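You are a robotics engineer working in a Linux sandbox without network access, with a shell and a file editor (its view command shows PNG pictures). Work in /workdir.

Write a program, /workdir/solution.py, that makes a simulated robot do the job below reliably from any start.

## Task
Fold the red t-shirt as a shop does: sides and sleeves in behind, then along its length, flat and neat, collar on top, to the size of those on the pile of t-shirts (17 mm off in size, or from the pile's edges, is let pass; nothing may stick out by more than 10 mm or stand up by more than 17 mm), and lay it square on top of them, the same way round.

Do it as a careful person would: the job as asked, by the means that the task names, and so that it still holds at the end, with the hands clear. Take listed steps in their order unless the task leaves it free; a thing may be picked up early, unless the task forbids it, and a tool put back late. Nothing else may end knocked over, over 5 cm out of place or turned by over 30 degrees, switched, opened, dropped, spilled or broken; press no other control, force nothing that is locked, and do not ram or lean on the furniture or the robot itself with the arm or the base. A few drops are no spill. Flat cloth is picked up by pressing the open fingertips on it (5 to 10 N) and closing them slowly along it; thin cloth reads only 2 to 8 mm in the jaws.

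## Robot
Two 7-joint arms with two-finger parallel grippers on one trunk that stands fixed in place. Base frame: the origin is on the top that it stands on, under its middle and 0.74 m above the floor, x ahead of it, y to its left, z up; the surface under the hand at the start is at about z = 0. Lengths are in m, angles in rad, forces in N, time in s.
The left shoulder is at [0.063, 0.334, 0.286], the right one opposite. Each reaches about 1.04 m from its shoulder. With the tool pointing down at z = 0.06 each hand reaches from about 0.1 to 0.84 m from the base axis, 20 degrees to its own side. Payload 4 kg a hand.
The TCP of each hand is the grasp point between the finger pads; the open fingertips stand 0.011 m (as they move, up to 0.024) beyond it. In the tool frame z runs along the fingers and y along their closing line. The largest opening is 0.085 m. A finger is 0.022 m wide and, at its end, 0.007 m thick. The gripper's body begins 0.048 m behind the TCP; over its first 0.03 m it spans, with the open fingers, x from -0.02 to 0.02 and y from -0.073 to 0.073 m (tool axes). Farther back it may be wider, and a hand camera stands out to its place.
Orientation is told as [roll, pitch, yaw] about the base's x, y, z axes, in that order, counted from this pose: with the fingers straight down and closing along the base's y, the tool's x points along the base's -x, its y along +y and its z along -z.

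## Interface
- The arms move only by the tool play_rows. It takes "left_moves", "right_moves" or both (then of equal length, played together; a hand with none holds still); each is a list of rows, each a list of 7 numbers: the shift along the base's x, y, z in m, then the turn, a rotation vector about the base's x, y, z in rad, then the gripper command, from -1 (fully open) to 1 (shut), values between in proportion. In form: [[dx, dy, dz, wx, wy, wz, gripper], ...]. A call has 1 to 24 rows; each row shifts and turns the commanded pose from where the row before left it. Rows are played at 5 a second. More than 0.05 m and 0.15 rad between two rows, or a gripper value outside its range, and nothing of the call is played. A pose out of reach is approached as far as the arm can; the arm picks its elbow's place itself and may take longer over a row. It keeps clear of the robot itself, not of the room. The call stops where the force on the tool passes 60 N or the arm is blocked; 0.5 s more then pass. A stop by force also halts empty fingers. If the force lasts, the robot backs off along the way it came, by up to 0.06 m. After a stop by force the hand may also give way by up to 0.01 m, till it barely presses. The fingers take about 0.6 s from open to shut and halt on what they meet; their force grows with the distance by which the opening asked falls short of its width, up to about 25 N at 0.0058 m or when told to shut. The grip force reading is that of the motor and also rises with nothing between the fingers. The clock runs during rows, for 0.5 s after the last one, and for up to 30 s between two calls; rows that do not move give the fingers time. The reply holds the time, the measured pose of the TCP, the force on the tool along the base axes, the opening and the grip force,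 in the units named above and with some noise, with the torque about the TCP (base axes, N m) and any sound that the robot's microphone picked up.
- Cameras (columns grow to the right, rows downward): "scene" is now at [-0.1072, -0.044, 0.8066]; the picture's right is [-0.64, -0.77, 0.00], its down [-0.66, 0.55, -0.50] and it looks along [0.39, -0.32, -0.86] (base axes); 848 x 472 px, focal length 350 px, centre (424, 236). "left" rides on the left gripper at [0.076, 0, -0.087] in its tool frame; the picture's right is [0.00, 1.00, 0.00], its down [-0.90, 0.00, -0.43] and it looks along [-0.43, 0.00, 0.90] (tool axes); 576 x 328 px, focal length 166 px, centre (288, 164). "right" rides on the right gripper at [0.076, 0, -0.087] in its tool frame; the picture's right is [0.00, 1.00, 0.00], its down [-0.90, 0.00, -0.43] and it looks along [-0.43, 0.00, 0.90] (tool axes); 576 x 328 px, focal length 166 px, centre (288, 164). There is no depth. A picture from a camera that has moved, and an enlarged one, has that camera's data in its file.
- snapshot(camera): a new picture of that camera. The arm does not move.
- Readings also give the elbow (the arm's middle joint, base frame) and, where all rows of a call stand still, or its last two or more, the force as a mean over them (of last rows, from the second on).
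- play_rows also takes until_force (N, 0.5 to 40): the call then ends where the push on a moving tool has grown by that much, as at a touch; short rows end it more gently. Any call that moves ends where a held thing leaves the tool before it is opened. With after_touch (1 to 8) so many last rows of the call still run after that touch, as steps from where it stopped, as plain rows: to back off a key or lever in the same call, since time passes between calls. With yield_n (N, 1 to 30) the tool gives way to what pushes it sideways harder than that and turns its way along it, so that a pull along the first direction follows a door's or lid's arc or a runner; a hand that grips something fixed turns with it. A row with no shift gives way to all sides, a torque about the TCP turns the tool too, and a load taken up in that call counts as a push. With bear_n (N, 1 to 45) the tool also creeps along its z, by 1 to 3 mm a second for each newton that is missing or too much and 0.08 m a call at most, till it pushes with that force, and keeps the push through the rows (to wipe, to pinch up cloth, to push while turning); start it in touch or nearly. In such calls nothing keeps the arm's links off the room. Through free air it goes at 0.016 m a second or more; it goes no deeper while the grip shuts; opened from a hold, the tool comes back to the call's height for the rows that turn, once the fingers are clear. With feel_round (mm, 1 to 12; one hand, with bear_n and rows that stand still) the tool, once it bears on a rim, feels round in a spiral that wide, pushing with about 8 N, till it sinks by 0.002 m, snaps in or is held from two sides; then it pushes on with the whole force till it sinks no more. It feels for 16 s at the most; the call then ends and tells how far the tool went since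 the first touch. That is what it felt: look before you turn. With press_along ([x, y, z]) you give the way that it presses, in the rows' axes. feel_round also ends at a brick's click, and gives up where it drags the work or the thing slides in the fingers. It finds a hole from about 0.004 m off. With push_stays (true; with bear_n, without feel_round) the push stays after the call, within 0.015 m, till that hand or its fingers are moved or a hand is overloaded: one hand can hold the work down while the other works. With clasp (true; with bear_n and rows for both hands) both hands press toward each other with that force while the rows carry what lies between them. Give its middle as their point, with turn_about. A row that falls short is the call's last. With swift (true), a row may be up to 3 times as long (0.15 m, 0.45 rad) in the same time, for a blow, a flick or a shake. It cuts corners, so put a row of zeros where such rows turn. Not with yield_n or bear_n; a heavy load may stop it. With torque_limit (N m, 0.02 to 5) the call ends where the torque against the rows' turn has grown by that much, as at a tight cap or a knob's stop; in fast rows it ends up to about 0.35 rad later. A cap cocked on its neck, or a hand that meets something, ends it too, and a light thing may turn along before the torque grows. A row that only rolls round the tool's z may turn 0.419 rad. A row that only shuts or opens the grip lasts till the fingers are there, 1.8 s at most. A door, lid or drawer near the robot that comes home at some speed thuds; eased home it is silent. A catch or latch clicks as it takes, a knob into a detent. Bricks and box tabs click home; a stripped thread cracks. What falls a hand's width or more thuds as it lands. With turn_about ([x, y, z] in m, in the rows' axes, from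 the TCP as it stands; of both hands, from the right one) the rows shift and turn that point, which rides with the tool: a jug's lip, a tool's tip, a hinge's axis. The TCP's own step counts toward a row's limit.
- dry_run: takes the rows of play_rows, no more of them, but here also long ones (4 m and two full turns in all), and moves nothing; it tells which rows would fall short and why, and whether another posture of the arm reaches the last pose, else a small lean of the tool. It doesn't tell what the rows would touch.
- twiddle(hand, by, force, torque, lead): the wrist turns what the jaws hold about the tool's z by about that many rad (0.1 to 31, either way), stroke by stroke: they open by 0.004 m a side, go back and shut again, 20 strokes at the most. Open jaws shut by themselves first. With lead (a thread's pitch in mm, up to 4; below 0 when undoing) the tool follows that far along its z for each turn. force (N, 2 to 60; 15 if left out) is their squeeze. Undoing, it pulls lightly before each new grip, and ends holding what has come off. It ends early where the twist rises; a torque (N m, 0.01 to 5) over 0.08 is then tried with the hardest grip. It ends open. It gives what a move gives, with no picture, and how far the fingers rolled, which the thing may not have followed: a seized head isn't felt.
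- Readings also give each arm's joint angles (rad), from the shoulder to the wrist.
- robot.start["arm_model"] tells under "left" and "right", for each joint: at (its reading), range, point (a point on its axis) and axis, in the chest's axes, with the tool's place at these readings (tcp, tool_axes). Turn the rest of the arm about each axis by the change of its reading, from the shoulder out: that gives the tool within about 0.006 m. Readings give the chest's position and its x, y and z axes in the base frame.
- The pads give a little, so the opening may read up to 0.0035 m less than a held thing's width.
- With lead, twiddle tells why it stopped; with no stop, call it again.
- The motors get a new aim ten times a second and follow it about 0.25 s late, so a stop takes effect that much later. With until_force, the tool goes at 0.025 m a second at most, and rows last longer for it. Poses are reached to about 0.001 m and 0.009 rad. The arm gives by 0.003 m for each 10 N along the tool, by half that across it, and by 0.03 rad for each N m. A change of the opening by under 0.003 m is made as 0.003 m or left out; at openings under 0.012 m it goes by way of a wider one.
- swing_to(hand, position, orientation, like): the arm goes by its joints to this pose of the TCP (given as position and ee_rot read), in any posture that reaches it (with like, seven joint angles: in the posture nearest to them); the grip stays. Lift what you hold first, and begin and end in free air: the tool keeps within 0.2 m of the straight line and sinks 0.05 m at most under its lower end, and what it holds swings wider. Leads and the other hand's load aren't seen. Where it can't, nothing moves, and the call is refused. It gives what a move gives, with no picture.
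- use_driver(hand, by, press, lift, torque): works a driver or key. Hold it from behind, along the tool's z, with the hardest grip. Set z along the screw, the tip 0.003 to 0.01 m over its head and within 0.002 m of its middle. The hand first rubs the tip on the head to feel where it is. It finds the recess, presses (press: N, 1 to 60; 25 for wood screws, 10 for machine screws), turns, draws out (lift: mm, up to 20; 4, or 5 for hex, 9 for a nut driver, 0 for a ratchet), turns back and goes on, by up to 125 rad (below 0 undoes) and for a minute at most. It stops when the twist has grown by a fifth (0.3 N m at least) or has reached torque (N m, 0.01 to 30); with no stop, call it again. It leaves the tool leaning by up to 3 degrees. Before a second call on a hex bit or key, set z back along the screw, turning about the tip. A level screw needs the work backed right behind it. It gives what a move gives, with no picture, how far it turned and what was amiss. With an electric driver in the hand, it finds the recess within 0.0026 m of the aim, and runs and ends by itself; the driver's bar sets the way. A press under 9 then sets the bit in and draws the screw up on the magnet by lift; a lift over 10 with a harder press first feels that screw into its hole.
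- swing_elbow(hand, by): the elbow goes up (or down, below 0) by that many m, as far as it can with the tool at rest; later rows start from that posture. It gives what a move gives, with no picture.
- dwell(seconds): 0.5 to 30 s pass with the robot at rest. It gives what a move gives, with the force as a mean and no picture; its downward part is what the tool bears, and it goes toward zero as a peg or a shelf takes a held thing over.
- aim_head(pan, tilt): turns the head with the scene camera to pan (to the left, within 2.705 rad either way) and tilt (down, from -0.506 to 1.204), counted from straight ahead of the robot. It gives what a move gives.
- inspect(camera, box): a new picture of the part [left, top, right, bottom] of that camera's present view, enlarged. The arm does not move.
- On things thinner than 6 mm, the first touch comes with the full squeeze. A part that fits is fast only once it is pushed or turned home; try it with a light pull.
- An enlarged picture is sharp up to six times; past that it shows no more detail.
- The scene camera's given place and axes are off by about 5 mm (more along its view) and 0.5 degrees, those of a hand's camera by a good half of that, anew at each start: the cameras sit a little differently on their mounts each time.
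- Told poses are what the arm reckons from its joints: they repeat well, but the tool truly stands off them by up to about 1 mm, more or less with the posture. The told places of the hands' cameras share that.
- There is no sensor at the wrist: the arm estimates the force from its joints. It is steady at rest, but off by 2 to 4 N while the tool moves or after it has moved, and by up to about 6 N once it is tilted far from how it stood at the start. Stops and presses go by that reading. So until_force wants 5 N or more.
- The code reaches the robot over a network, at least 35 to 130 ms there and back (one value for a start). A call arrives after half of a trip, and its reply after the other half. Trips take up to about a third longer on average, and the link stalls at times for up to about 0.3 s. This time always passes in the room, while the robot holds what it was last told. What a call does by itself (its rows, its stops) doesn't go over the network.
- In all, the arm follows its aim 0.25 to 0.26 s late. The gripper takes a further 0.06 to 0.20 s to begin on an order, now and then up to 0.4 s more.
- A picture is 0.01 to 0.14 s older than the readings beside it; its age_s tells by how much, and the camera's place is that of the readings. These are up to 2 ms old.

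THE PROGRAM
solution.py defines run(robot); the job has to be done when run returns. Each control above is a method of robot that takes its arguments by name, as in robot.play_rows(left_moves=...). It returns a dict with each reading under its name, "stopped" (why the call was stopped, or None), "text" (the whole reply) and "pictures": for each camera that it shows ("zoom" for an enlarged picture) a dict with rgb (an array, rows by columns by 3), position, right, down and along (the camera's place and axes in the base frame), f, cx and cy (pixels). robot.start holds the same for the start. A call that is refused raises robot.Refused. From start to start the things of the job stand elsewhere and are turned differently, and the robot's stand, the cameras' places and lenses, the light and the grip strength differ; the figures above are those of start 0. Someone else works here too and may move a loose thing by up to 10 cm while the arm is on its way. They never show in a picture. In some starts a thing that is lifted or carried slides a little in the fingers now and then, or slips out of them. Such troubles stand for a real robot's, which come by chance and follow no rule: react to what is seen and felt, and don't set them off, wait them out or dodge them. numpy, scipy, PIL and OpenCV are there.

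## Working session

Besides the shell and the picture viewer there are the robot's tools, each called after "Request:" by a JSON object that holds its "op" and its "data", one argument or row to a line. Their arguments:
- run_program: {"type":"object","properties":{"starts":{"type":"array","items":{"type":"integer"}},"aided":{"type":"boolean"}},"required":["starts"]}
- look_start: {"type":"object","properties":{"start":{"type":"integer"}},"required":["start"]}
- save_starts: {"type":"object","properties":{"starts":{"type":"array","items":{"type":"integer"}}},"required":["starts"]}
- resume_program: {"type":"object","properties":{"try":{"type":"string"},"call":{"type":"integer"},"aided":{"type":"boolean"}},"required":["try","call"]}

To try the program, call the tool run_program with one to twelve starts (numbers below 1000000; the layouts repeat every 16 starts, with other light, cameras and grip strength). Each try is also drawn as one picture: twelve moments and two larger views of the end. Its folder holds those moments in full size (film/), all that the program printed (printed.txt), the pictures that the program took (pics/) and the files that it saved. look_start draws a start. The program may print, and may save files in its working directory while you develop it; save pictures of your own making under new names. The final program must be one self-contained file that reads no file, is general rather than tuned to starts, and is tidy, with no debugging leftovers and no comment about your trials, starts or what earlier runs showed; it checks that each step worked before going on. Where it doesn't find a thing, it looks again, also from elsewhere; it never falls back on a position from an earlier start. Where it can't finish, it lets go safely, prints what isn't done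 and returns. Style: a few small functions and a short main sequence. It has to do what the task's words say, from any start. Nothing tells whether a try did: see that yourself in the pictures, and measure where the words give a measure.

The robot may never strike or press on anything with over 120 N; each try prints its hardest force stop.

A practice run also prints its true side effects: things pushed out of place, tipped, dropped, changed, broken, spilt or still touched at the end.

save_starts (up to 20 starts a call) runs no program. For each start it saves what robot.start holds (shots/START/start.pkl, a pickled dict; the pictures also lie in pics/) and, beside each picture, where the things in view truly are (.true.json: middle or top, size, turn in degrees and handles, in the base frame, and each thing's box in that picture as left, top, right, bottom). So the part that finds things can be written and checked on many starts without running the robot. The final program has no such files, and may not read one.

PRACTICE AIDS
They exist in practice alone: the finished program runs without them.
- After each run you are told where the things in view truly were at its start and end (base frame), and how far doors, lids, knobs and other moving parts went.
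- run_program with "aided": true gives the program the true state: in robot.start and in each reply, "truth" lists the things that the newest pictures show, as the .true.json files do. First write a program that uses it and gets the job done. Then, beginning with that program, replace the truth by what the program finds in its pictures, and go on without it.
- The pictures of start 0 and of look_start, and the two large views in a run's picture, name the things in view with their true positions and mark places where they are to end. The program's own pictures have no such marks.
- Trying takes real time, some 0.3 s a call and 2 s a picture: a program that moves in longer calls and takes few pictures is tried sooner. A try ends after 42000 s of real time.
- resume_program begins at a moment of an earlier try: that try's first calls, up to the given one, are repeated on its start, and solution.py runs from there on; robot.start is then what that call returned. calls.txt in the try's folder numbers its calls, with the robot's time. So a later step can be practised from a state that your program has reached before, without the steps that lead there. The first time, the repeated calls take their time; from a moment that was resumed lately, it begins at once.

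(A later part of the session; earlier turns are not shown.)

```bash
cd /workdir; wc dev/*; cat dev/core.py
```

```text
     1     10     93 dev/bexp.sh
     1      8     67 dev/build.sh
    16     74    959 dev/col.py
   426   2551  19487 dev/core.py
   368   2202  16996 dev/core_013.py
   417   2649  19957 dev/core_014.py
   408   2395  18814 dev/core_015.py
    21     36   1186 dev/e1.py
    13     46    685 dev/e2.py
    33     91   2067 dev/e3.py
    19     48   1143 dev/exp.py
    14     56    974 dev/exphead.py
   101    349   6685 dev/hooks.py
   107    370   7044 dev/hooks_014.py
    56    209   2992 dev/lib0.py
    89    292   4751 dev/lib1.py
    43    158   2823 dev/mock.py
    14     53    760 dev/mont.py
    29     94   1959 dev/stereo.py
     3     67    397 dev/sum.sh
    12     53   1002 dev/tv.py
    10     19    534 dev/tv2.py
     4      8    340 dev/var.py
    22     62   1342 dev/view.py
  2227  11900 113057 total
"""Fold the red t-shirt and lay it on the pile."""
from types import SimpleNamespace

import cv2
import numpy as np
from scipy.spatial.transform import Rotation

HANDS = ("left", "right")
TIP = 0.024            # shut fingertips beyond the TCP
WRIST = 0.334          # wrist joint behind the fingertips
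REACH = (0.255, 0.722)  # usable distance from shoulder to wrist
OPEN = 0.085
CELL = 0.002           # cell size of the views from above

P = dict(early=0, delta=0.0, beta=0.0, back=0.018, sqgap=0.05, sqz=0.003, sqw=0.15, sq2=0.0, offA=0.006, gap=0.04, force=10, steps=4, wait=5, timed=0, inA=0.04, low=0.03, extraA=0.035, dragB=0.015, slackB=0.0, endz=0.012,
         inset=0.035, dW=0.002, tH=0.01, tS=0.0, dL=0.01, gapC=0.04, stop=9, dir=1, drag=0.01, land="ribbon", along="s", on=0.012, roll=0, gapT=0.045, spread=0)


class Failed(Exception):
    pass


def axes(angle):
    """Unit vectors along a heading and to its left."""
    c, s = np.cos(angle), np.sin(angle)
    return np.array([c, s]), np.array([-s, c])


# ---------------------------------------------------------------- moving

def pose(xy, z, yaw, gap, roll=0.0, pitch=0.0):
    """Fingertip place, yaw, roll across the closing line, pitch about it, and the opening."""
    return np.array([xy[0], xy[1], z, yaw, roll, pitch, gap])


def tcp_of(p):
    turn = Rotation.from_euler("ZXY", p[3:6])
    return p[:3] + turn.apply([0, 0, TIP]), turn


def grip_command(gap):
    return float(np.clip(1 - 2 * gap / OPEN, -1, 1))


class Arms:
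    def __init__(self, robot):
        self.robot = robot
        self.reply = robot.start
        self.yaw = {h: robot.start[h + "_ee_rot"][2] for h in HANDS}
        self.gap = {h: robot.start[h + "_finger_gap"] for h in HANDS}
        self.shoulder = {"left": np.array([0.06, 0.33, 0.286]), "right": np.array([0.06, -0.33, 0.286])}

    def at(self, hand):
        turn = Rotation.from_euler("xyz", self.reply[hand + "_ee_rot"])
        tip = np.array(self.reply[hand + "_position"]) - turn.apply([0, 0, TIP])
        yaw, roll, pitch = turn.as_euler("ZXY")
        yaw += 2 * np.pi * round((self.yaw[hand] - yaw) / (2 * np.pi))
        return pose(tip, tip[2], yaw, self.gap[hand], roll, pitch)

    def leaned(self, hand, p, may_roll=True):
        """The pose nearest to p, at the same fingertip place, that the arm reaches."""
        steps = np.arange(-0.8, 0.81, 0.02)
        roll, pitch = (g.ravel() for g in np.meshgrid(steps if may_roll else [p[4]], steps))
        turns = Rotation.from_euler("ZXY", np.c_[np.full_like(roll, p[3]), roll, pitch])
        span = np.linalg.norm(p[:3] + turns.apply([0, 0, WRIST]) - self.shoulder[hand], axis=1)
        miss = np.maximum(0, np.maximum(REACH[0] - span, span - REACH[1]))
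        best = np.argmin(1000 * miss + (roll - p[4]) ** 2 + 4 * (pitch - p[5]) ** 2)
        return pose(p, p[2], p[3], p[6], roll[best], pitch[best])

    def follow(self, stations, step=0.04, turn=0.13, gently=False, **options):
        """Move through stations, each a dict of hand -> pose, the hands in step."""
        now = {h: self.at(h) for h in stations[0]}
        track = [now]
        for goal in stations:
            count = max(max(np.linalg.norm(goal[h][:3] - now[h][:3]) / step,
                            np.linalg.norm(goal[h][3:6] - now[h][3:6]) / turn, 1) for h in now)
            for share in np.linspace(0, 1, int(np.ceil(count)) + 1)[1:]:
                track.append({h: now[h] + share * (goal[h] - now[h]) for h in now})
            now = goal
        if gently:
            padded = track[:1] * 3 + track + track[-1:] * 3
            track = [{h: sum(p[h] for p in padded[i:i + 4]) / 4 for h in now} for i in range(len(padded) - 3)]
        for first in range(0, len(track) - 1, 24):
            part = track[first:first + 25]
            rows = {h + "_moves": [row(a[h], b[h]) for a, b in zip(part, part[1:])] for h in now}
            self.reply = self.robot.play_rows(**rows, **options)
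            for h in now:
                self.yaw[h], self.gap[h] = part[-1][h][3], part[-1][h][6]
            if self.reply["stopped"] or (not options and any(np.linalg.norm(self.at(h)[:3] - part[-1][h][:3]) > 0.012 for h in now)):
                raise Failed("a move fell short")

    def picture(self, camera):
        return self.robot.snapshot(camera=camera)["pictures"][camera]


def row(a, b):
    (pa, ra), (pb, rb) = tcp_of(a), tcp_of(b)
    return [*map(float, pb - pa), *map(float, (rb * ra.inv()).as_rotvec()), grip_command(b[6])]


# ---------------------------------------------------------------- seeing

def view_from_above(picture, origin, angle, z, half):
    """The plane at height z as a square picture about origin: rows run along angle, columns to its left."""
    ticks = np.arange(-half, half + CELL / 2, CELL)
    u, n = axes(angle)
    xy = origin + ticks[:, None, None] * u + ticks[None, :, None] * n
    ray = np.dstack([xy, np.full(xy.shape[:2], z)]) - picture["position"]
    depth = np.maximum(ray @ picture["along"], 1e-6)
    col = picture["cx"] - 0.5 + picture["f"] * (ray @ picture["right"]) / depth
    line = picture["cy"] - 0.5 + picture["f"] * (ray @ picture["down"]) / depth
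    rgb = cv2.remap(picture["rgb"], col.astype("f4"), line.astype("f4"), cv2.INTER_LINEAR)
    return cv2.GaussianBlur(rgb.astype("f4"), (0, 0), 0.8), ticks


def redness(rgb):
    return (rgb[..., 0] - 2 * rgb[..., 1] + rgb[..., 2]) / (rgb.max(-1) + 15) * (rgb[..., 0] > 1.2 * rgb[..., 2])


def blueness(rgb):
    return np.minimum(rgb[..., 2] - rgb[..., 0], 3 * (rgb[..., 2] - rgb[..., 1])) / (rgb.max(-1) + 15)


def largest(mask):
    """The largest patch of a mask, with its holes filled."""
    contours = cv2.findContours(mask.astype("u1"), cv2.RETR_EXTERNAL, cv2.CHAIN_APPROX_SIMPLE)[0]
    patch = np.zeros(mask.shape, "u1")
    if contours:
        cv2.drawContours(patch, [max(contours, key=cv2.contourArea)], -1, 1, -1)
    return patch > 0


def grown(mask, cells):
    return cv2.dilate(mask.astype("u1"), cv2.getStructuringElement(cv2.MORPH_ELLIPSE, (2 * cells + 1,) * 2)) > 0


def garment(rgb, score, sure):
    """Mask of a shirt of one colour, and of the print on it."""
    value = score(rgb)
    core = largest(~grown(~grown(~grown(value <= sure, 1), 3), 2))
    if core.sum() * CELL ** 2 < 0.004:
        return None, None
    cloth = grown(core, 3) & (value > 0.3 * np.median(value[core]))
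    inside = largest(~grown(~grown(cloth, 8), 9))
    star = largest(inside & ~cloth & (rgb[..., 1] > 1.2 * np.median(rgb[core, 1])))
    return largest(cloth | grown(star, 2) & inside), star


def edge_line(ticks, values):
    """Robust slope and offset of an edge."""
    keep = np.isfinite(values)
    for _ in range(3):
        fit = np.polyfit(ticks[keep], values[keep], 1)
        miss = np.abs(values - np.polyval(fit, ticks))
        keep = miss <= max(CELL, 2 * np.nanmedian(miss))
    return fit


def extents(mask, ticks):
    """Lowest and highest coordinate of the mask in each row."""
    seen = np.where(mask.any(1), 1.0, np.nan)
    return seen * (ticks[mask.argmax(1)] - CELL / 2), seen * (ticks[::-1][mask[:, ::-1].argmax(1)] + CELL / 2)


def centre_of(mask, ticks):
    return np.array([ticks[i].mean() for i in np.nonzero(mask)])


def edge_heading(mask):
    """Heading of the mask's straight edges, but for quarter turns."""
    soft = cv2.GaussianBlur(mask.astype("f4"), (0, 0), 3)
    slope = cv2.Sobel(soft, -1, 0, 1) + 1j * cv2.Sobel(soft, -1, 1, 0)
    headings = np.radians(np.arange(-45, 45, 0.5))
    turn, weight = np.angle(slope[np.abs(slope) > 0.3]), np.abs(slope[np.abs(slope) > 0.3])
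    return headings[np.argmax([weight @ np.exp(8 * np.cos(4 * (turn - h))) for h in headings])]


def measure(picture, near, z, score, sure, half, folded):
    """Outline of a shirt in its own axes: from the print, s runs away from the collar and t to the left."""
    rgb, ticks = view_from_above(picture, near, 0.0, z, half + 0.15)
    mask, star = garment(rgb, score, sure)
    if mask is None or star.sum() * CELL ** 2 < 0.0008:
        return None
    origin = near + centre_of(star, ticks)
    bulk = centre_of(star, ticks) - centre_of(mask, ticks)
    angle = edge_heading(mask) + np.pi / 2 * np.arange(-1, 3)
    points = np.column_stack([ticks[i] for i in np.nonzero(mask)]) - centre_of(star, ticks)
    lane = lambda a: (points @ axes(a)[0])[np.abs(points @ axes(a)[1]) < 0.06].max()
    angle = max(angle, key=(lambda a: bulk @ axes(a)[0]) if folded else lane)
    for final in (False, True):
        rgb, ticks = view_from_above(picture, origin, angle, z, half)
        mask, star = garment(rgb, score, sure)
        right, left = extents(mask, ticks)
        top, bottom = extents(mask.T, ticks)
        end = np.nanmedian(bottom[np.abs(ticks) < 0.07])
        collar = np.nanmin(top[np.abs(ticks) < 0.08])
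        straight = (ticks < end - 0.025) & (ticks > (collar + 0.05 if folded else 0.06))
        sides = [edge_line(ticks[straight], e[straight]) for e in (left, right)]
        if not final:
            angle += np.arctan((sides[0][0] + sides[1][0]) / 2)
    u, n = axes(angle)
    return SimpleNamespace(origin=origin, angle=angle, u=u, n=n, ticks=ticks, mask=mask, rgb=rgb, collar=collar, end=end,
                           left=left, right=right, top=top, bottom=bottom,
                           sides=[np.polyval(f, ticks[straight].mean()) for f in sides],
                           place=lambda s, t: origin + s * u + t * n)


def see_shirt(picture, near):
    return measure(picture, near, 0.005, redness, 0.33, 0.33, False)


def see_pile(picture, near, z):
    return measure(picture, near, z, blueness, 0.15, 0.22, True)


# ---------------------------------------------------------------- the job

def look(arms, shirt, pile, last=False):
    """Put the right camera over the shirt and the left one over the pile, and measure both."""
    mid = shirt.place((shirt.collar + shirt.end) / 2, (np.nanmax(shirt.left) + np.nanmin(shirt.right)) / 2 - 0.02)
    goal = {"right": pose(mid + 0.02 * shirt.u, 0.41, shirt.angle + np.pi, OPEN),
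            "left": pose(pile.origin + 0.0 * shirt.u, 0.27, shirt.angle + np.pi, OPEN)}
    if last:
        goal["left"] = over_pile(arms, pile)
    arms.follow([{h: arms.leaned(h, goal[h]) for h in HANDS}], step=0.045)
    return see_shirt(arms.picture("right"), shirt.origin), see_pile(arms.picture("left"), pile.origin, 0.034)


def thickness(arms, hand):
    """What lies between the shut fingers, allowing for the give of the pads."""
    return arms.reply[hand + "_finger_gap"] + 4.5e-5 * arms.reply[hand + "_finger_force"]


def bear(arms, hands, gaps):
    shift = lambda i: 0.0003 * (-1) ** i * P["timed"]
    rows = [[shift(i), 0, 0, 0, 0, 0, grip_command(gap)] for i, gap in enumerate(gaps)]
    arms.reply = arms.robot.play_rows(**{h + "_moves": rows for h in hands}, bear_n=P["force"], press_along=[0, 0, -1])
    for h in hands:
        arms.gap[h] = gaps[-1]


def pinch(arms, spots, gap, least=0.0034):
    """Press the open fingertips on the cloth and close them along it."""
    above = {h: arms.leaned(h, pose(p, 0.1, p[3], gap, 0, p[5])) for h, p in spots.items()}
    arms.follow([above], step=0.045)
    hands = list(spots)
    for attempt in range(4):
        arms.follow([{h: pose(spots[h], 0.008 + 0.011 * abs(np.sin(spots[h][5])) - max(0, gap - 0.04) * 0.1, spots[h][3], gap, 0, spots[h][5]) for h in hands}], step=0.03)
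        bear(arms, hands, [gap] * P["wait"] + list(np.linspace(gap, 0.013, P["steps"])[1:]) + [0] * (3 if P["timed"] else 1))
        hands = [h for h in spots if thickness(arms, h) < least]
        if not hands:
            return
        arms.follow([{h: arms.at(h) + [0, 0, 0.002, 0, 0, 0, 0.02] for h in hands}, {h: arms.at(h) + [0, 0, 0.02, 0, 0, 0, gap] for h in hands}])
        gap = min(gap + 0.008, 0.08)
    raise Failed("no grip")


def carry(arms, spots, way, step=0.025, gently=False):
    """Move both pinches by the (shift, height) pairs that way gives for each hand."""
    paths = {h: [arms.leaned(h, pose(p[:2] + shift, z + 0.011 * abs(np.sin(p[5])), p[3], 0, 0, p[5])) for shift, z in way(h)]
             for h, p in spots.items()}
    arms.follow([dict(zip(paths, pair)) for pair in zip(*paths.values())], step=step, gently=gently)


def let_go(arms, outward, gap=0.02):
    now = {h: arms.at(h) for h in HANDS}
    arms.follow([{h: p + [0, 0, 0, 0, 0, 0, gap] for h, p in now.items()},
                 {h: arms.leaned(h, p + [*(0.01 * outward), 0.06, 0, 0, 0, gap]) for h, p in now.items()}], step=0.02)


def side_spots(arms, shirt, t):
    s = {"left": shirt.end - 0.022, "right": shirt.collar + 0.055}
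    return {h: arms.leaned(h, pose(shirt.place(s[h], t(h, s[h])), 0.005, shirt.angle + np.pi, 0), may_roll=False) for h in HANDS}


def widths(pile):
    width = pile.sides[0] - pile.sides[1] + P["dW"]
    return {"left": width - P["tH"], "right": width - P["tS"]}


def fold_first_side(arms, shirt, pile):
    width = widths(pile)
    spots = side_spots(arms, shirt, lambda h, s: width[h] / 2 - P["offA"])
    pinch(arms, spots, P["gap"])
    n = shirt.n
    hang = 0.17 - P["gap"] / 2
    far = hang + P["extraA"] - P["inA"]
    carry(arms, spots, lambda h: [(-0.3 * P["inA"] * n, 0.08), (-P["inA"] * n, hang + 0.025), (-P["inA"] * n, hang + 0.005),
                                  ((far - P["extraA"] - P["low"] + 0.005) * n, P["low"]), (far * n, P["endz"])])
    let_go(arms, n)


def fold_second_side(arms, shirt, pile):
    width = widths(pile)
    part = (shirt.ticks > shirt.collar + 0.05) & (shirt.ticks < shirt.end - 0.02)
    edge = edge_line(shirt.ticks[part], shirt.left[part])
    spots = side_spots(arms, shirt, lambda h, s: np.polyval(edge, s) - width[h])
    n = shirt.n
    pinch(arms, spots, P["gap"])

    def way(h):
        free = width[h] - P["gap"] / 2 - P["slackB"]
        hinge = width[h] - 0.01 - P["slackB"]
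        arc = [((hinge - (free - 0.005) * np.cos(a)) * n, 0.005 + (free - 0.005) * np.sin(a)) for a in np.radians([25, 50, 70, 88])]
        rest = hinge - free
        return arc + [((hinge - 0.02) * n, free - 0.01), ((rest + P["low"] - P["slackB"]) * n, P["low"]), ((rest - P["dragB"]) * n, P["endz"])]
    carry(arms, spots, way)
    let_go(arms, -n)


QUARTER = {"left": 1.5 * np.pi, "right": 0.5 * np.pi}


SIDE = {"left": 1, "right": -1}


def across(centre, angle, z, half, lean, gap=0.0, ahead=0.0):
    """Both hands on a line across a shirt, closing along it, their wrists leaning apart and by lean to the right."""
    spread = max(0.08, (0.135 - 2 * half) / 0.6)
    return {h: pose(centre + SIDE[h] * half * axes(angle)[1], z, angle + QUARTER[h], gap, -SIDE[h] * ahead, SIDE[h] * lean - spread) for h in HANDS}


def cramp(arms, poses):
    """How far the wrists are out of reach and the cameras too near to their shoulders."""
    total = 0
    for h, p in poses.items():
        turn = tcp_of(p)[1]
        span = np.linalg.norm(p[:3] + turn.apply([0, 0, WRIST]) - arms.shoulder[h])
        camera = p[:3] + turn.apply([-0.076, 0, 0.111]) - arms.shoulder[h]
        total += max(0, span - REACH[1]) + 0.05 * max(0, REACH[0] - span) + max(0, 0.09 - np.linalg.norm([*camera[:2], max(0, camera[2])]))
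    return total


def pile_frame(pile):
    centre = pile.place((pile.end + pile.collar) / 2, sum(pile.sides) / 2)
    return lambda s, t: centre + s * pile.u + t * pile.n


def see_packet(picture, pile):
    rgb, ticks = view_from_above(picture, pile_frame(pile)(0, 0), pile.angle, 0.055, 0.2)
    mask, star = garment(rgb, redness, 0.33)
    right, left = extents(mask, ticks)
    top, bottom = extents(mask.T, ticks)
    return SimpleNamespace(rgb=rgb, ticks=ticks, left=left, right=right, top=top, bottom=bottom)


def over_pile(arms, pile):
    return arms.leaned("left", pose(pile_frame(pile)(0, -0.056), 0.27, pile.angle + QUARTER["left"], OPEN))


def look_at_packet(arms, pile):
    arms.follow([{h: arms.leaned(h, pose(arms.at(h), 0.16, arms.at(h)[3], OPEN, 0, -0.2)) for h in HANDS},
                 {"left": over_pile(arms, pile),
                  "right": arms.leaned("right", pose(pile_frame(pile)(0, -0.33), 0.25, pile.angle + QUARTER["right"], OPEN))}], step=0.045)
    return see_packet(arms.picture("left"), pile)


def fold_onto_pile(arms, shirt, pile):
    length, gap = pile.end - pile.collar, P["gapC"]
    s = shirt.collar + length + P["dL"]
    near = np.abs(shirt.ticks - s) < 0.015
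    left, right = np.nanmedian(shirt.left[near]), np.nanmedian(shirt.right[near])
    centre, half = shirt.place(s, (left + right) / 2), (left - right) / 2 - P["inset"]
    top, place = 0.042, pile_frame(pile)
    hang = length - gap / 2 + 0.01
    end = length / 2 - 0.55 * gap + 0.004
    start = end - hang + 0.015 - P["drag"]
    e = P["early"]
    lift = [(centre, shirt.angle, z, slack, 0) for z, slack in ((0.04, 0), (0.13, 1), (hang + top + 0.025, 1))]
    lay = [(place(s, 0), pile.angle, top + z, slack, ahead * P["roll"]) for s, z, slack, ahead in (
        (start, hang + 0.025, 1, 0), (start, hang, 1, 0), (start + 0.035, hang - 0.025, 1 - e / 2, 0), (end - 0.1, 0.115, 1 - e, 0.3), (end - 0.025, 0.04, 0, 1), (end, 0.02, 0, 1))]
    lean = min(np.arange(-0.5, 0.51, 0.02), key=lambda a: abs(a) + 100 * sum(cramp(arms, across(c, angle, z, half, a)) for c, angle, z, _, _ in lift + lay))
    spots = across(centre, shirt.angle, 0.005, half, lean)
    arms.follow([{h: pose(arms.at(h), 0.27, spots[h][3], OPEN) for h in HANDS}], step=0.045)
    pinch(arms, spots, gap, 0.0062)

    def held(centre, angle, z, slack, ahead):
        poses = across(centre, angle, z, half - slack * P["delta"] / 2, lean, 0, ahead)
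        return {h: arms.leaned(h, p) for h, p in poses.items()}
    arms.follow([held(*k) for k in lift], step=0.025, gently=True)
    note(arms, "hanging", pile)
    arms.follow([held(*lay[0])], step=0.025, turn=0.07, gently=True)
    arms.follow([held(*k) for k in lay[1:]], step=0.025, gently=True)
    let_go(arms, pile.u, 0.025)


def pat(arms, pile, s):
    place = pile_frame(pile)
    at = lambda z: {h: arms.leaned(h, p) for h, p in across(place(s, 0), pile.angle, z, 0.07, 0, 0.0).items()}
    arms.follow([at(0.13), at(0.085)], step=0.045)
    arms.follow([at(0.05), at(0.05), at(0.05), at(0.11)], step=0.015)


def square_up(arms, pile, s, width):
    place, top = pile_frame(pile), 0.042

    def beside(t, z):
        return {h: arms.leaned(h, pose(place(s, SIDE[h] * (t + 0.011)), z, pile.angle + QUARTER[h], P["sqgap"], 0, -0.05)) for h in HANDS}
    low = top + P["sqz"] - 0.06 * P["sqgap"]
    arms.follow([beside(0.135, 0.16), beside(0.135, low - 0.008)], step=0.045)
    arms.follow([beside(0.11, low - 0.008), beside(0.095, low), beside(width / 2, low), beside(width / 2, low)], step=0.01)
    note(arms, "squeezed", pile)
    arms.follow([beside(0.115, low), beside(0.12, 0.1)], step=0.015)


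def note(*a):
    pass


def run(robot):
    arms = Arms(robot)
    scene = robot.start["pictures"]["scene"]
    shirt = see_shirt(scene, np.array([0.35, -0.25]))
    pile = see_pile(scene, np.array([0.35, 0.15]), 0.034)
    shirt, pile = look(arms, shirt, pile)
    fold_first_side(arms, shirt, pile)
    shirt, pile = look(arms, shirt, pile)
    fold_second_side(arms, shirt, pile)
    shirt, pile = look(arms, shirt, pile, True)
    fold_onto_pile(arms, shirt, pile)
    look_at_packet(arms, pile)
    stereo(arms, pile)
    pat(arms, pile, 0.09)
    look_at_packet(arms, pile)
    stereo(arms, pile)
    return arms, shirt, pile
```

```bash
cd /workdir; cat dev/var.py dev/hooks.py dev/build.sh dev/mock.py dev/sum.sh dev/mont.py dev/stereo.py
```

```text
def VAR(k):
    G=lambda g,d,i,**o: dict(gapC=g,delta=d,inset=i,**o)
    return [G(.07,0,.035),G(.07,.015,.035,roll=.5),G(.08,0,.035,roll=.5),G(.06,.02,.03),G(.08,.015,.045),G(.06,0,.045),G(.07,.03,.03,early=1,roll=.5),
       G(.07,0,.025,roll=.5),G(.07,.015,.035),G(.07,.03,.035),G(.08,.03,.03,early=1),G(.07,.015,.035,early=1)][k%16%12]

# ---- dev hooks
import os, time, traceback
T0=time.time()
def LOG(*a):
    with open('log.txt','a') as f: print(*a,file=f)
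def mm(x): return np.round(np.array(x,float)*1000).astype(int).tolist()
class Spy:
    def __init__(s,robot): s._r=robot; s.start=robot.start; s.Refused=robot.Refused; s.n=0; s.red=None; s.blue=None; s.clock=0; s.fold=''
    def __getattr__(s,name):
        f=getattr(s._r,name)
        def call(**k):
            import inspect as I
            r=f(**k); s.n+=1
            if 'left_ee_rot' in r: s.last=r
            if name=='snapshot': s.pic=r['pictures']
            who=[x.function for x in I.stack()[1:6] if x.function not in('follow','picture','call','run','<module>','_run')][:2]
            s.fold=([x.function[5:] for x in I.stack()[1:8] if x.function.startswith('fold_')]+[''])[0]
            LOG(f"#{s.n} [{time.time()-T0:5.0f}s t={r.get('clock',0):.1f}] {name} {'<'.join(who)} {k.get('camera','')} {'STOP '+r['stopped'] if r['stopped'] else ''}")
            if name not in('snapshot','inspect','dry_run'):
                for h in HANDS:
                    R=Rotation.from_euler('xyz',r[h+'_ee_rot'])
                    LOG('    ',h[0],mm(np.array(r[h+'_position'])-R.apply([0,0,TIP])),np.round(R.as_euler('ZXY'),2).tolist(),'F',r[h+'_force'],'gap',r[h+'_finger_gap'],r[h+'_finger_force'],'q',np.round(r[h+'_joint angles'],1).tolist())
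                for ln in r['text'].split('\n'):
                    if not ln.startswith(('left_','right_','chest','head','clock')) and 'joints allow' not in ln: LOG('     !',ln)
            if k.get('bear_n'): LOG('PINCH',s.fold,'%.1fs'%(r['clock']-s.clock),[(h[0],round(r[h+'_finger_gap']*1000,1),round(r[h+'_finger_force'])) for h in HANDS if h+'_moves' in k])
            s.clock=r.get('clock',s.clock)
            t=[t for t in r.get('truth',[]) if 'red' in t['name']]
            if t and name=='snapshot': s.red=t[0]
            t=[t for t in r.get('truth',[]) if 'blue' in t['name']]
            if t and 'yaw' in t[0]: s.blue=t[0]
            return r
        return call
NSEE=[0]
_see_shirt=see_shirt; _see_pile=see_pile
def see_shirt(picture,near,*a,**k):
    m=_see_shirt(picture,near,*a,**k); NSEE[0]+=1
    if m is None: LOG('SHIRT none'); return m
    idx=[np.argmin(abs(m.ticks-s)) for s in np.linspace(m.collar+0.045,m.end-0.012,6)]
    LOG('SHIRT',mm(m.origin),'%.1f'%np.degrees(m.angle),'s',mm([m.collar,m.end]),'L',mm(np.nan_to_num(m.left[idx])),'R',mm(np.nan_to_num(m.right[idx])))
    t=getattr(SPY[0],'red',None)
    if t:
        c=np.array(t['own_corners']); neck=np.array(t['neck'][:2]); loc=[mm([(p[:2]-neck)@m.u,(p[:2]-neck)@m.n,p[2]]) for p in c]
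        LOG('TRUE hemR,hemL,slvL,slvR',loc,'neck',mm([(neck-m.origin)@m.u,(neck-m.origin)@m.n]),'top',t['top_z'],'open',t.get('lies_open'))
    cv2.imwrite(f'shirt{NSEE[0]}.png',np.clip(m.rgb[::-1,::-1,::-1],0,255).astype('u1'))
    return m
def see_pile(*a,**k):
    m=_see_pile(*a,**k)
    if m is None: LOG('PILE none'); return m
    t=SPY[0].blue; tr=[mm(m.place((m.end+m.collar)/2,sum(m.sides)/2)-t['centre'][:2]),round(float(np.degrees(m.angle)+90-t['yaw']),1)] if t else ''
    LOG('PILE',tr,mm(m.place((m.end+m.collar)/2,sum(m.sides)/2)),'%.1f'%(np.degrees(m.angle)+90),'size',mm([m.sides[0]-m.sides[1],m.end-m.collar]))
    return m
_see_packet=see_packet; NP=[0]
def see_packet(picture,pile):
    m=_see_packet(picture,pile); robot=SPY[0]; NP[0]+=1; t,b=robot.red,robot.blue
    at=lambda e,x: np.nan_to_num(e[np.argmin(abs(m.ticks-x))]); xs=(-.085,-.06,-.02,.02,.06,.095)
    LOG('END',NP[0],'box',mm([np.nanmin(m.top),np.nanmax(m.bottom),np.nanmin(m.right),np.nanmax(m.left)]),'W',mm(np.nanmax(m.left)-np.nanmin(m.right)),'L',mm([at(m.left,x) for x in xs]),'R',mm([at(m.right,x) for x in xs]))
    c=pile_frame(pile)(0,0); u,n=pile.u,pile.n
    if t:
        f=lambda q: mm([(np.array(q[:2])-c)@u,(np.array(q[:2])-c)@n])
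        LOG('END   corners',sorted(f(q) for q in t['corners']),'own',[f(q) for q in t['own_corners']],'neck',f(t['neck']),'top',t['top_z'])
    p=zoom_at(robot,'left',np.r_[c,0.06],0.22)
    g=np.arange(-.16,.16,.0008); xy=c+g[:,None,None]*u+g[None,:,None]*n; ray=np.dstack([xy,np.full(xy.shape[:2],.055)])-p['position']; d=ray@p['along']
    im=cv2.remap(p['rgb'],(p['cx']-.5+p['f']*(ray@p['right'])/d).astype('f4'),(p['cy']-.5+p['f']*(ray@p['down'])/d).astype('f4'),1)[::-1,::-1,::-1].copy()
    cv2.rectangle(im,(200-118,200-143),(200+118,200+143),(255,255,0),1); cv2.imwrite(f'end{NP[0]}.png',im)
    return m
SPY=[None]; NN=[0]
_run=run
def zoom_at(robot,cam,point,r):
    p=robot.pic[cam]; H,W=p['rgb'].shape[:2]
    d=np.array(point)-p['position']; z=d@p['along']; a=p['cx']+p['f']*(d@p['right'])/z; b=p['cy']+p['f']*(d@p['down'])/z; r=r*p['f']/z
    return robot.inspect(camera=cam,box=[int(max(0,a-r)),int(max(0,b-r*.8)),int(min(W,a+r)),int(min(H,b+r*.8))])['pictures']['zoom']
def note(arms,label,pile):
    robot=arms.robot; robot.snapshot(camera='scene'); t=robot.red
    if not t: return
    NN[0]+=1; cv2.imwrite(f'note{NN[0]}.png',zoom_at(robot,'scene',t['centre'],0.25)['rgb'][...,::-1])
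    o=pile.place((pile.end+pile.collar)/2,sum(pile.sides)/2); u,n=pile.u,pile.n
    if label in('hanging','carried'):
        a,b=arms.at('left')[:2],arms.at('right')[:2]; o=(a+b)/2; n=(a-b)/np.linalg.norm(a-b); u=np.array([n[1],-n[0]])
    f=lambda q: mm([(np.array(q[:2])-o)@u,(np.array(q[:2])-o)@n,q[2]])
    LOG('NOTE',label,'own',[f(q) for q in t['own_corners']],'corners',sorted(f(q) for q in t['corners']))
def stereo(arms,pile):
    import pickle
    robot=arms.robot; c=pile_frame(pile)(0,0); out=[]
    for s,t in((0.06,-0.056),(-0.06,-0.056),(0,-0.11)):
        try: arms.follow([{'left':arms.leaned('left',pose(pile_frame(pile)(s,t),0.27,pile.angle+QUARTER['left'],OPEN))}],step=0.03)
        except Failed: pass
        robot.snapshot(camera='left'); out.append(zoom_at(robot,'left',np.r_[c,0.06],0.16))
    pickle.dump(dict(pics=out,c=c,angle=pile.angle),open(f'stereo{NP[0]}.pkl','wb'))
def final_views(robot,arms,pile):
    arms.follow([{'left':pose([0.4,0.45],0.3,arms.at('left')[3],OPEN),'right':pose([0.4,-0.4],0.3,arms.at('right')[3],OPEN)}])
    robot.snapshot(camera='scene'); cv2.imwrite('side.png',zoom_at(robot,'scene',np.r_[pile_frame(pile)(0,0),0.05],0.2)['rgb'][...,::-1])
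LASTPILE=[None]
def run(robot):
    k=int(os.getcwd().split('start')[-1].split('_')[0]); P.update(VAR(k)); P.update(dict(inset=.11) if 'mock' in os.getcwd() else {}); LOG('VARIANT',k,VAR(k))
    spy=SPY[0]=Spy(robot)
    try:
        arms,shirt,pile=_run(spy); LASTPILE[0]=pile
        final_views(spy,arms,pile)
    except Exception as e:
        LOG(traceback.format_exc()); print('EXC',e)
cd /workdir; cat dev/core.py dev/var.py dev/hooks.py > solution.py
"""Kinematic smoke test: pictures are the start's scene picture warped through the table plane."""
import pickle,sys,os,numpy as np,cv2,runpy
from scipy.spatial.transform import Rotation as R
class Refused(Exception): pass
class Mock:
    Refused=Refused
    def __init__(s,k):
        s.start=pickle.load(open(f'/workdir/shots/{k}/start.pkl','rb')); s.t=0
        s.p={h:np.array(s.start[h+'_position']) for h in('left','right')}; s.R={h:R.identity() for h in s.p}; s.g={h:0.085 for h in s.p}
    def rep(s,pics={}):
        r=dict(s.start); r['pictures']=pics; r['clock']=s.t; r['text']=''
        for h in s.p: r[h+'_position']=s.p[h].tolist(); r[h+'_ee_rot']=s.R[h].as_euler('xyz').tolist(); r[h+'_finger_gap']=max(s.g[h],0.007); r[h+'_finger_force']=7.
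        return r
    def play_rows(s,left_moves=None,right_moves=None,**k):
        for h,rows in(('left',left_moves),('right',right_moves)):
            if rows is None: continue
            assert 1<=len(rows)<=24
            for r in rows:
                assert np.linalg.norm(r[:3])<=0.05 and (np.linalg.norm(r[3:6])<=0.15 or (np.linalg.norm(r[:3])<1e-6 and np.linalg.norm(r[3:6])<0.419)) and abs(r[6])<=1,r
                s.p[h]=s.p[h]+r[:3]; s.R[h]=R.from_rotvec(r[3:6])*s.R[h]; s.g[h]=(1-r[6])/2*0.085
        s.t+=0.5+0.2*len(left_moves or right_moves); return s.rep()
    def swing_to(s,hand,position,orientation,like=None):
        s.p[hand]=np.array(position); s.R[hand]=R.from_euler('xyz',orientation); return s.rep()
    def swing_elbow(s,**k): return s.rep()
    def dwell(s,**k): return s.rep()
    def aim_head(s,**k): return s.rep()
    def dry_run(s,**k): return s.rep()
    def cam(s,c):
        sc=s.start['pictures']['scene']
        if c=='scene': return sc
        M=s.R[c].as_matrix()@np.diag([-1,1,-1.])
        p=dict(position=s.p[c]+M@[.076,0,-.087],right=M@[0,1,0],down=M@[-.9028,0,-.4301],along=M@[-.4301,0,.9028],f=166.,cx=288.,cy=164.)
        u,v=np.meshgrid(np.arange(576)+.5,np.arange(328)+.5)
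        d=p['along']+((u-288)/166)[...,None]*p['right']+((v-164)/166)[...,None]*p['down']
        X=p['position']+d*((0.005-p['position'][2])/np.minimum(d[...,2],-1e-3))[...,None]-sc['position']; z=np.maximum(X@sc['along'],1e-3)
        p['rgb']=cv2.remap(sc['rgb'],(sc['cx']-.5+sc['f']*(X@sc['right'])/z).astype('f4'),(sc['cy']-.5+sc['f']*(X@sc['down'])/z).astype('f4'),1)
        return p
    def snapshot(s,camera): return dict(pictures={camera:s.cam(camera)},stopped=None,text='')
    def inspect(s,camera,box): return dict(pictures={'zoom':s.cam(camera)},stopped=None,text='')
for k in map(int,sys.argv[1:]):
    d=f'/tmp/mock_start{k}'; os.makedirs(d,exist_ok=True); os.chdir(d)
    if os.path.exists('log.txt'): os.remove('log.txt')
    m=Mock(k%16); runpy.run_path('/workdir/solution.py')['run'](m); print(k,'done t=%.0f'%m.t)
# usage: sum.sh runno [starts...]
r=$1; shift
for d in $( [ $# -gt 0 ] && for s in "$@"; do echo runs/${r}_start$s; done || ls -dv runs/${r}_start*); do f=$d/log.txt; grep -h ^VARIANT $f; (grep -hE "^(SHIRT|TRUE)" $f | tail -2; grep -hE "^PINCH" $f | tail -1; grep -hE "^(NOTE|END|     !|Failed|.*Error)" $f) | grep -v "${SKIP:-zzzz}" | sed 's/hemR,hemL,slvL,slvR//; s/, /,/g' | cut -c1-200; done
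import sys,cv2,numpy as np,glob,os
# usage: mont.py out cols width files...
out,cols,w=sys.argv[1],int(sys.argv[2]),int(sys.argv[3]); fs=sys.argv[4:]
ims=[]
for f in fs:
    im=cv2.imread(f); im=cv2.resize(im,(w,int(im.shape[0]*w/im.shape[1])),interpolation=cv2.INTER_AREA if w<im.shape[1] else cv2.INTER_CUBIC)
    lab=(f.split('start')[-1].split('/')[0]+' ' if 'runs/' in f else '')+os.path.basename(f)[:-4]; cv2.putText(im,lab,(4,16),0,0.55,(0,0,0),3);cv2.putText(im,lab,(4,16),0,0.55,(0,255,255),1); ims.append(im)
rows=[]
for i in range(0,len(ims),cols):
    r=ims[i:i+cols]; h=max(x.shape[0] for x in r)
    row=np.zeros((h,w*cols,3),'u1')
    for j,x in enumerate(r): row[:x.shape[0],j*w:(j+1)*w]=x
    rows.append(row)
cv2.imwrite(out,np.vstack(rows))
"""usage: stereo.py out cols pkl...  height maps by plane sweep"""
import pickle,sys,cv2,numpy as np
from scipy.ndimage import median_filter
def heights(f,res=0.001):
    D=pickle.load(open(f,'rb')); a=D['angle']; u=np.array([np.cos(a),np.sin(a)]); n=np.array([-u[1],u[0]])
    g=np.arange(.13,-.13,-res); xy=D['c']+g[:,None,None]*u+g[None,:,None]*n
    zs=np.arange(0.036,0.096,0.001); pre=[]
    for p in D['pics']:
        im=np.log(p['rgb'].astype('f4').sum(-1)+20); k=p['f']/0.32*res
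        pre.append(cv2.GaussianBlur(im,(0,0),0.7*k)-cv2.GaussianBlur(im,(0,0),5*k))
    def warp(p,im,z):
        ray=np.dstack([xy,np.full(xy.shape[:2],z)])-p['position']; d=ray@p['along']
        return cv2.remap(im,(p['cx']-.5+p['f']*(ray@p['right'])/d).astype('f4'),(p['cy']-.5+p['f']*(ray@p['down'])/d).astype('f4'),1)
    B=lambda x,s=4: cv2.GaussianBlur(x,(0,0),s); S=[]
    for z in zs:
        w=[warp(p,im,z) for p,im in zip(D['pics'],pre)]; w=[x/np.sqrt(B(x*x,3)+1e-7) for x in w]
        S.append(B(w[0]*w[1]+w[0]*w[2]+w[1]*w[2],4.5)/3)
    S=np.array(S); Z=median_filter(zs[S.argmax(0)],7); rgb=warp(D['pics'][2],D['pics'][2]['rgb'],0.06)
    r=rgb.astype('f4'); m=(r[...,0]>1.35*r[...,2])&((r[...,0]>1.35*r[...,1])|(r[...,1]>1.4*r[...,2])); m=cv2.erode(cv2.morphologyEx(m.astype('u1'),cv2.MORPH_CLOSE,np.ones((5,5))),np.ones((7,7)))>0
    return Z,m,S.max(0),rgb
if __name__=='__main__':
    T=[]
    for f in sys.argv[3:]:
        Z,m,C,rgb=heights(f); im=cv2.applyColorMap(np.clip((Z-0.045)/0.045*255,0,255).astype('u1'),cv2.COLORMAP_TURBO); im[~m]=im[~m]//5
        q=np.percentile(Z[m],[10,50,90,99])*1000; print(f,q.round(0),'ncc %.2f'%np.median(C[m]))
        cv2.putText(im,f.split('start')[-1].replace('stereo','').replace('.pkl','')+' %d %d'%(q[1],q[3]),(3,12),0,.45,(255,255,255),1); T.append(im)
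    c=int(sys.argv[2])
    while len(T)%c: T.append(T[0]*0)
    cv2.imwrite(sys.argv[1],np.vstack([np.hstack(T[i:i+c]) for i in range(0,len(T),c)]))
```

```bash
cd /workdir; ls runs | tail -14; ls runs/016_start9; SKIP='NOTE' bash dev/sum.sh 016 7 9 10; cat shots/0/pics/*scene*.true.json | head -c 3000
```

```text
015_start8
015_start9
016_start0
016_start1
016_start10
016_start11
016_start2
016_start3
016_start4
016_start5
016_start6
016_start7
016_start8
016_start9
calls.txt
end1.png
end2.png
film.png
log.txt
note1.png
printed.txt
shirt1.png
shirt2.png
shirt3.png
shirt4.png
side.png
solution.py
stereo1.pkl
stereo2.pkl
VARIANT 7 {'gapC': 0.07, 'delta': 0, 'inset': 0.025, 'roll': 0.5}
SHIRT [269,-158] 6.8 s [-161,279] L [83,81,81,81,81,79] R [-89,-85,-87,-87,-87,-85]
TRUE  [[429,-14,2],[425,19,2],[79,-68,1],[87,37,5]] neck [-146,-10] top 0.025 open 0.48
PINCH onto_pile 8.6s [('l',7.6,18),('r',7.6,23)]
END 1 box [-117,109,-99,91] W 190 L [89,89,89,87,85,79] R [-95,-97,-97,-91,-87,-89]
END   corners [[-102,78],[-101,-89],[97,-80],[99,81]] own [[-91,-54],[-85,29],[-47,-42],[-35,50]] neck [-104,-2] top 0.081
END 2 box [-117,111,-99,91] W 190 L [89,89,89,87,85,81] R [-95,-97,-97,-91,-87,-83]
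END   corners [[-102,78],[-101,-89],[104,80],[105,-79]] own [[-91,-54],[-85,29],[-47,-42],[-35,50]] neck [-104,-2] top 0.079
VARIANT 9 {'gapC': 0.07, 'delta': 0.03, 'inset': 0.035}
SHIRT [322,-109] -3.4 s [-165,281] L [87,85,85,85,85,83] R [-77,-79,-81,-83,-83,-83]
TRUE  [[433,-10,2],[424,22,2],[77,-62,1],[86,40,5]] neck [-147,-13] top 0.025 open 0.47
PINCH onto_pile 8.7s [('l',9.0,22),('r',7.0,22)]
END 1 box [-117,105,-95,91] W 186 L [89,91,87,79,75,77] R [-93,-91,-89,-85,-85,-85]
END   corners [[-103,-80],[-95,87],[99,-81],[101,75]] own [[-93,-35],[-85,22],[-32,-8],[-25,36]] neck [-101,-3] top 0.077
END 2 box [-117,105,-93,91] W 184 L [89,91,87,79,79,79] R [-93,-91,-89,-85,-87,-83]
END   corners [[-103,-80],[-95,87],[100,-82],[105,76]] own [[-93,-35],[-86,23],[-32,-8],[-25,36]] neck [-101,-3] top 0.077
VARIANT 10 {'gapC': 0.08, 'delta': 0.03, 'inset': 0.03, 'early': 1}
SHIRT [307,-144] 1.5 s [-161,279] L [85,85,83,83,81,79] R [-91,-91,-93,-95,-93,-91]
TRUE  [[431,-25,2],[426,19,1],[84,-66,1],[85,47,5]] neck [-149,-4] top 0.025 open 0.5
PINCH onto_pile 9.1s [('l',8.4,25),('r',7.7,16)]
END 1 box [-113,109,-103,93] W 196 L [93,93,91,89,87,85] R [-93,-103,-99,-93,-91,-89]
END   corners [[-99,93],[-91,-92],[94,87],[101,-87]] own [[-70,-27],[-91,35],[-30,-11],[-54,35]] neck [-104,4] top 0.078
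END 2 box [-113,111,-103,93] W 196 L [93,93,91,89,87,85] R [-93,-103,-99,-93,-91,-89]
END   corners [[-99,93],[-91,-92],[95,88],[104,-87]] own [[-70,-27],[-91,35],[-30,-11],[-54,35]] neck [-104,4] top 0.078
{"time_s": 0.0, "things": [{"name": "red t-shirt", "centre": [0.347, -0.293, 0.002], "corners": [[0.589, -0.142, 0.002], [0.249, -0.033, 0.003], [0.216, -0.537, 0.003], [0.567, -0.474, 0.002]], "top_z": 0.008, "own_corners": [[0.567, -0.474, 0.002], [0.589, -0.142, 0.002], [0.249, -0.033, 0.003], [0.216, -0.537, 0.003]], "lies_open": 1.0, "neck": [0.144, -0.279, 0.002], "box": [294, 145, 485, 309]}, {"name": "folded blue t-shirt", "centre": [0.461, 0.163, 0.031], "size": [0.189, 0.229, 0.021], "yaw": 63.0, "tilt": 0, "foot_top_z": [0.021, 0.042], "box": [154, 245, 239, 342]}, {"name": "folded green t-shirt", "centre": [0.452, 0.159, 0.01], "size": [0.189, 0.229, 0.021], "yaw": 60.0, "tilt": 0, "foot_top_z": [-0.002, 0.022], "box": [163, 251, 247, 345]}]}
```

View /workdir/start0/pics/000_scene.png

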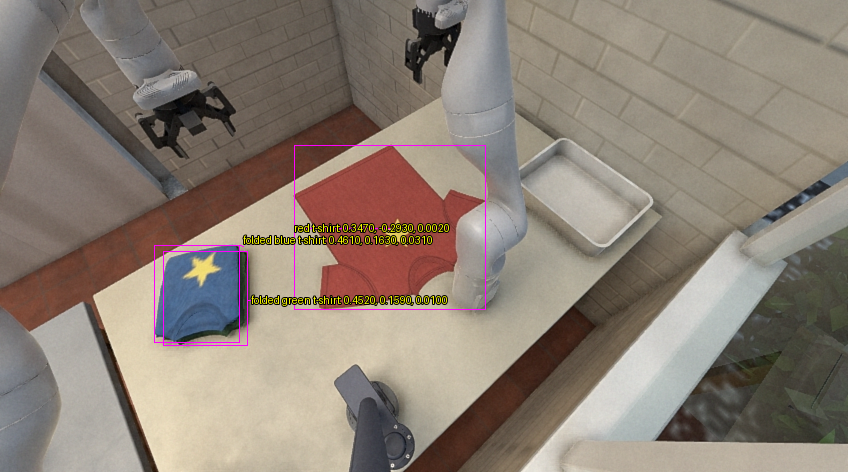

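```bash
cd /workdir; python3 dev/mont.py /tmp/m.png 4 400 runs/016_start{7,9,10,0}/end2.png runs/016_start{7,9,10,0}/side.png runs/016_start{7,9,10,0}/shirt4.png; cat runs/016_start9/printed.txt | tail -20; cat runs/016_start9/calls.txt | head -60
```

```text
1 5.6 s play_rows
2 5.7 s snapshot
3 6.0 s snapshot
4 9.1 s play_rows
5 10.5 s play_rows
6 23.1 s play_rows
7 27.9 s play_rows
8 29.8 s play_rows
9 33.4 s play_rows
10 33.5 s snapshot
11 33.7 s snapshot
12 37.6 s play_rows
13 39.0 s play_rows
14 47.1 s play_rows
15 52.1 s play_rows
16 53.9 s play_rows
17 58.3 s play_rows
18 58.4 s snapshot
19 58.7 s snapshot
20 61.8 s play_rows
21 64.2 s play_rows
22 65.6 s play_rows
23 74.3 s play_rows
24 78.0 s play_rows
25 78.2 s snapshot
26 78.3 s inspect
27 82.0 s play_rows
28 86.1 s play_rows
29 88.2 s play_rows
30 91.5 s play_rows
31 91.6 s snapshot
32 91.8 s inspect
33 93.1 s play_rows
34 93.2 s snapshot
35 93.4 s inspect
36 95.8 s play_rows
37 95.9 s snapshot
38 96.1 s inspect
39 98.1 s play_rows
40 98.3 s snapshot
41 98.4 s inspect
42 101.5 s play_rows
43 104.7 s play_rows
44 108.0 s play_rows
45 108.1 s snapshot
46 108.3 s inspect
47 110.2 s play_rows
48 110.3 s snapshot
49 110.5 s inspect
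50 112.7 s play_rows
51 112.8 s snapshot
52 113.0 s inspect
53 115.0 s play_rows
54 115.1 s snapshot
55 115.3 s inspect
56 118.8 s play_rows
57 119.0 s snapshot
58 119.1 s inspect
```

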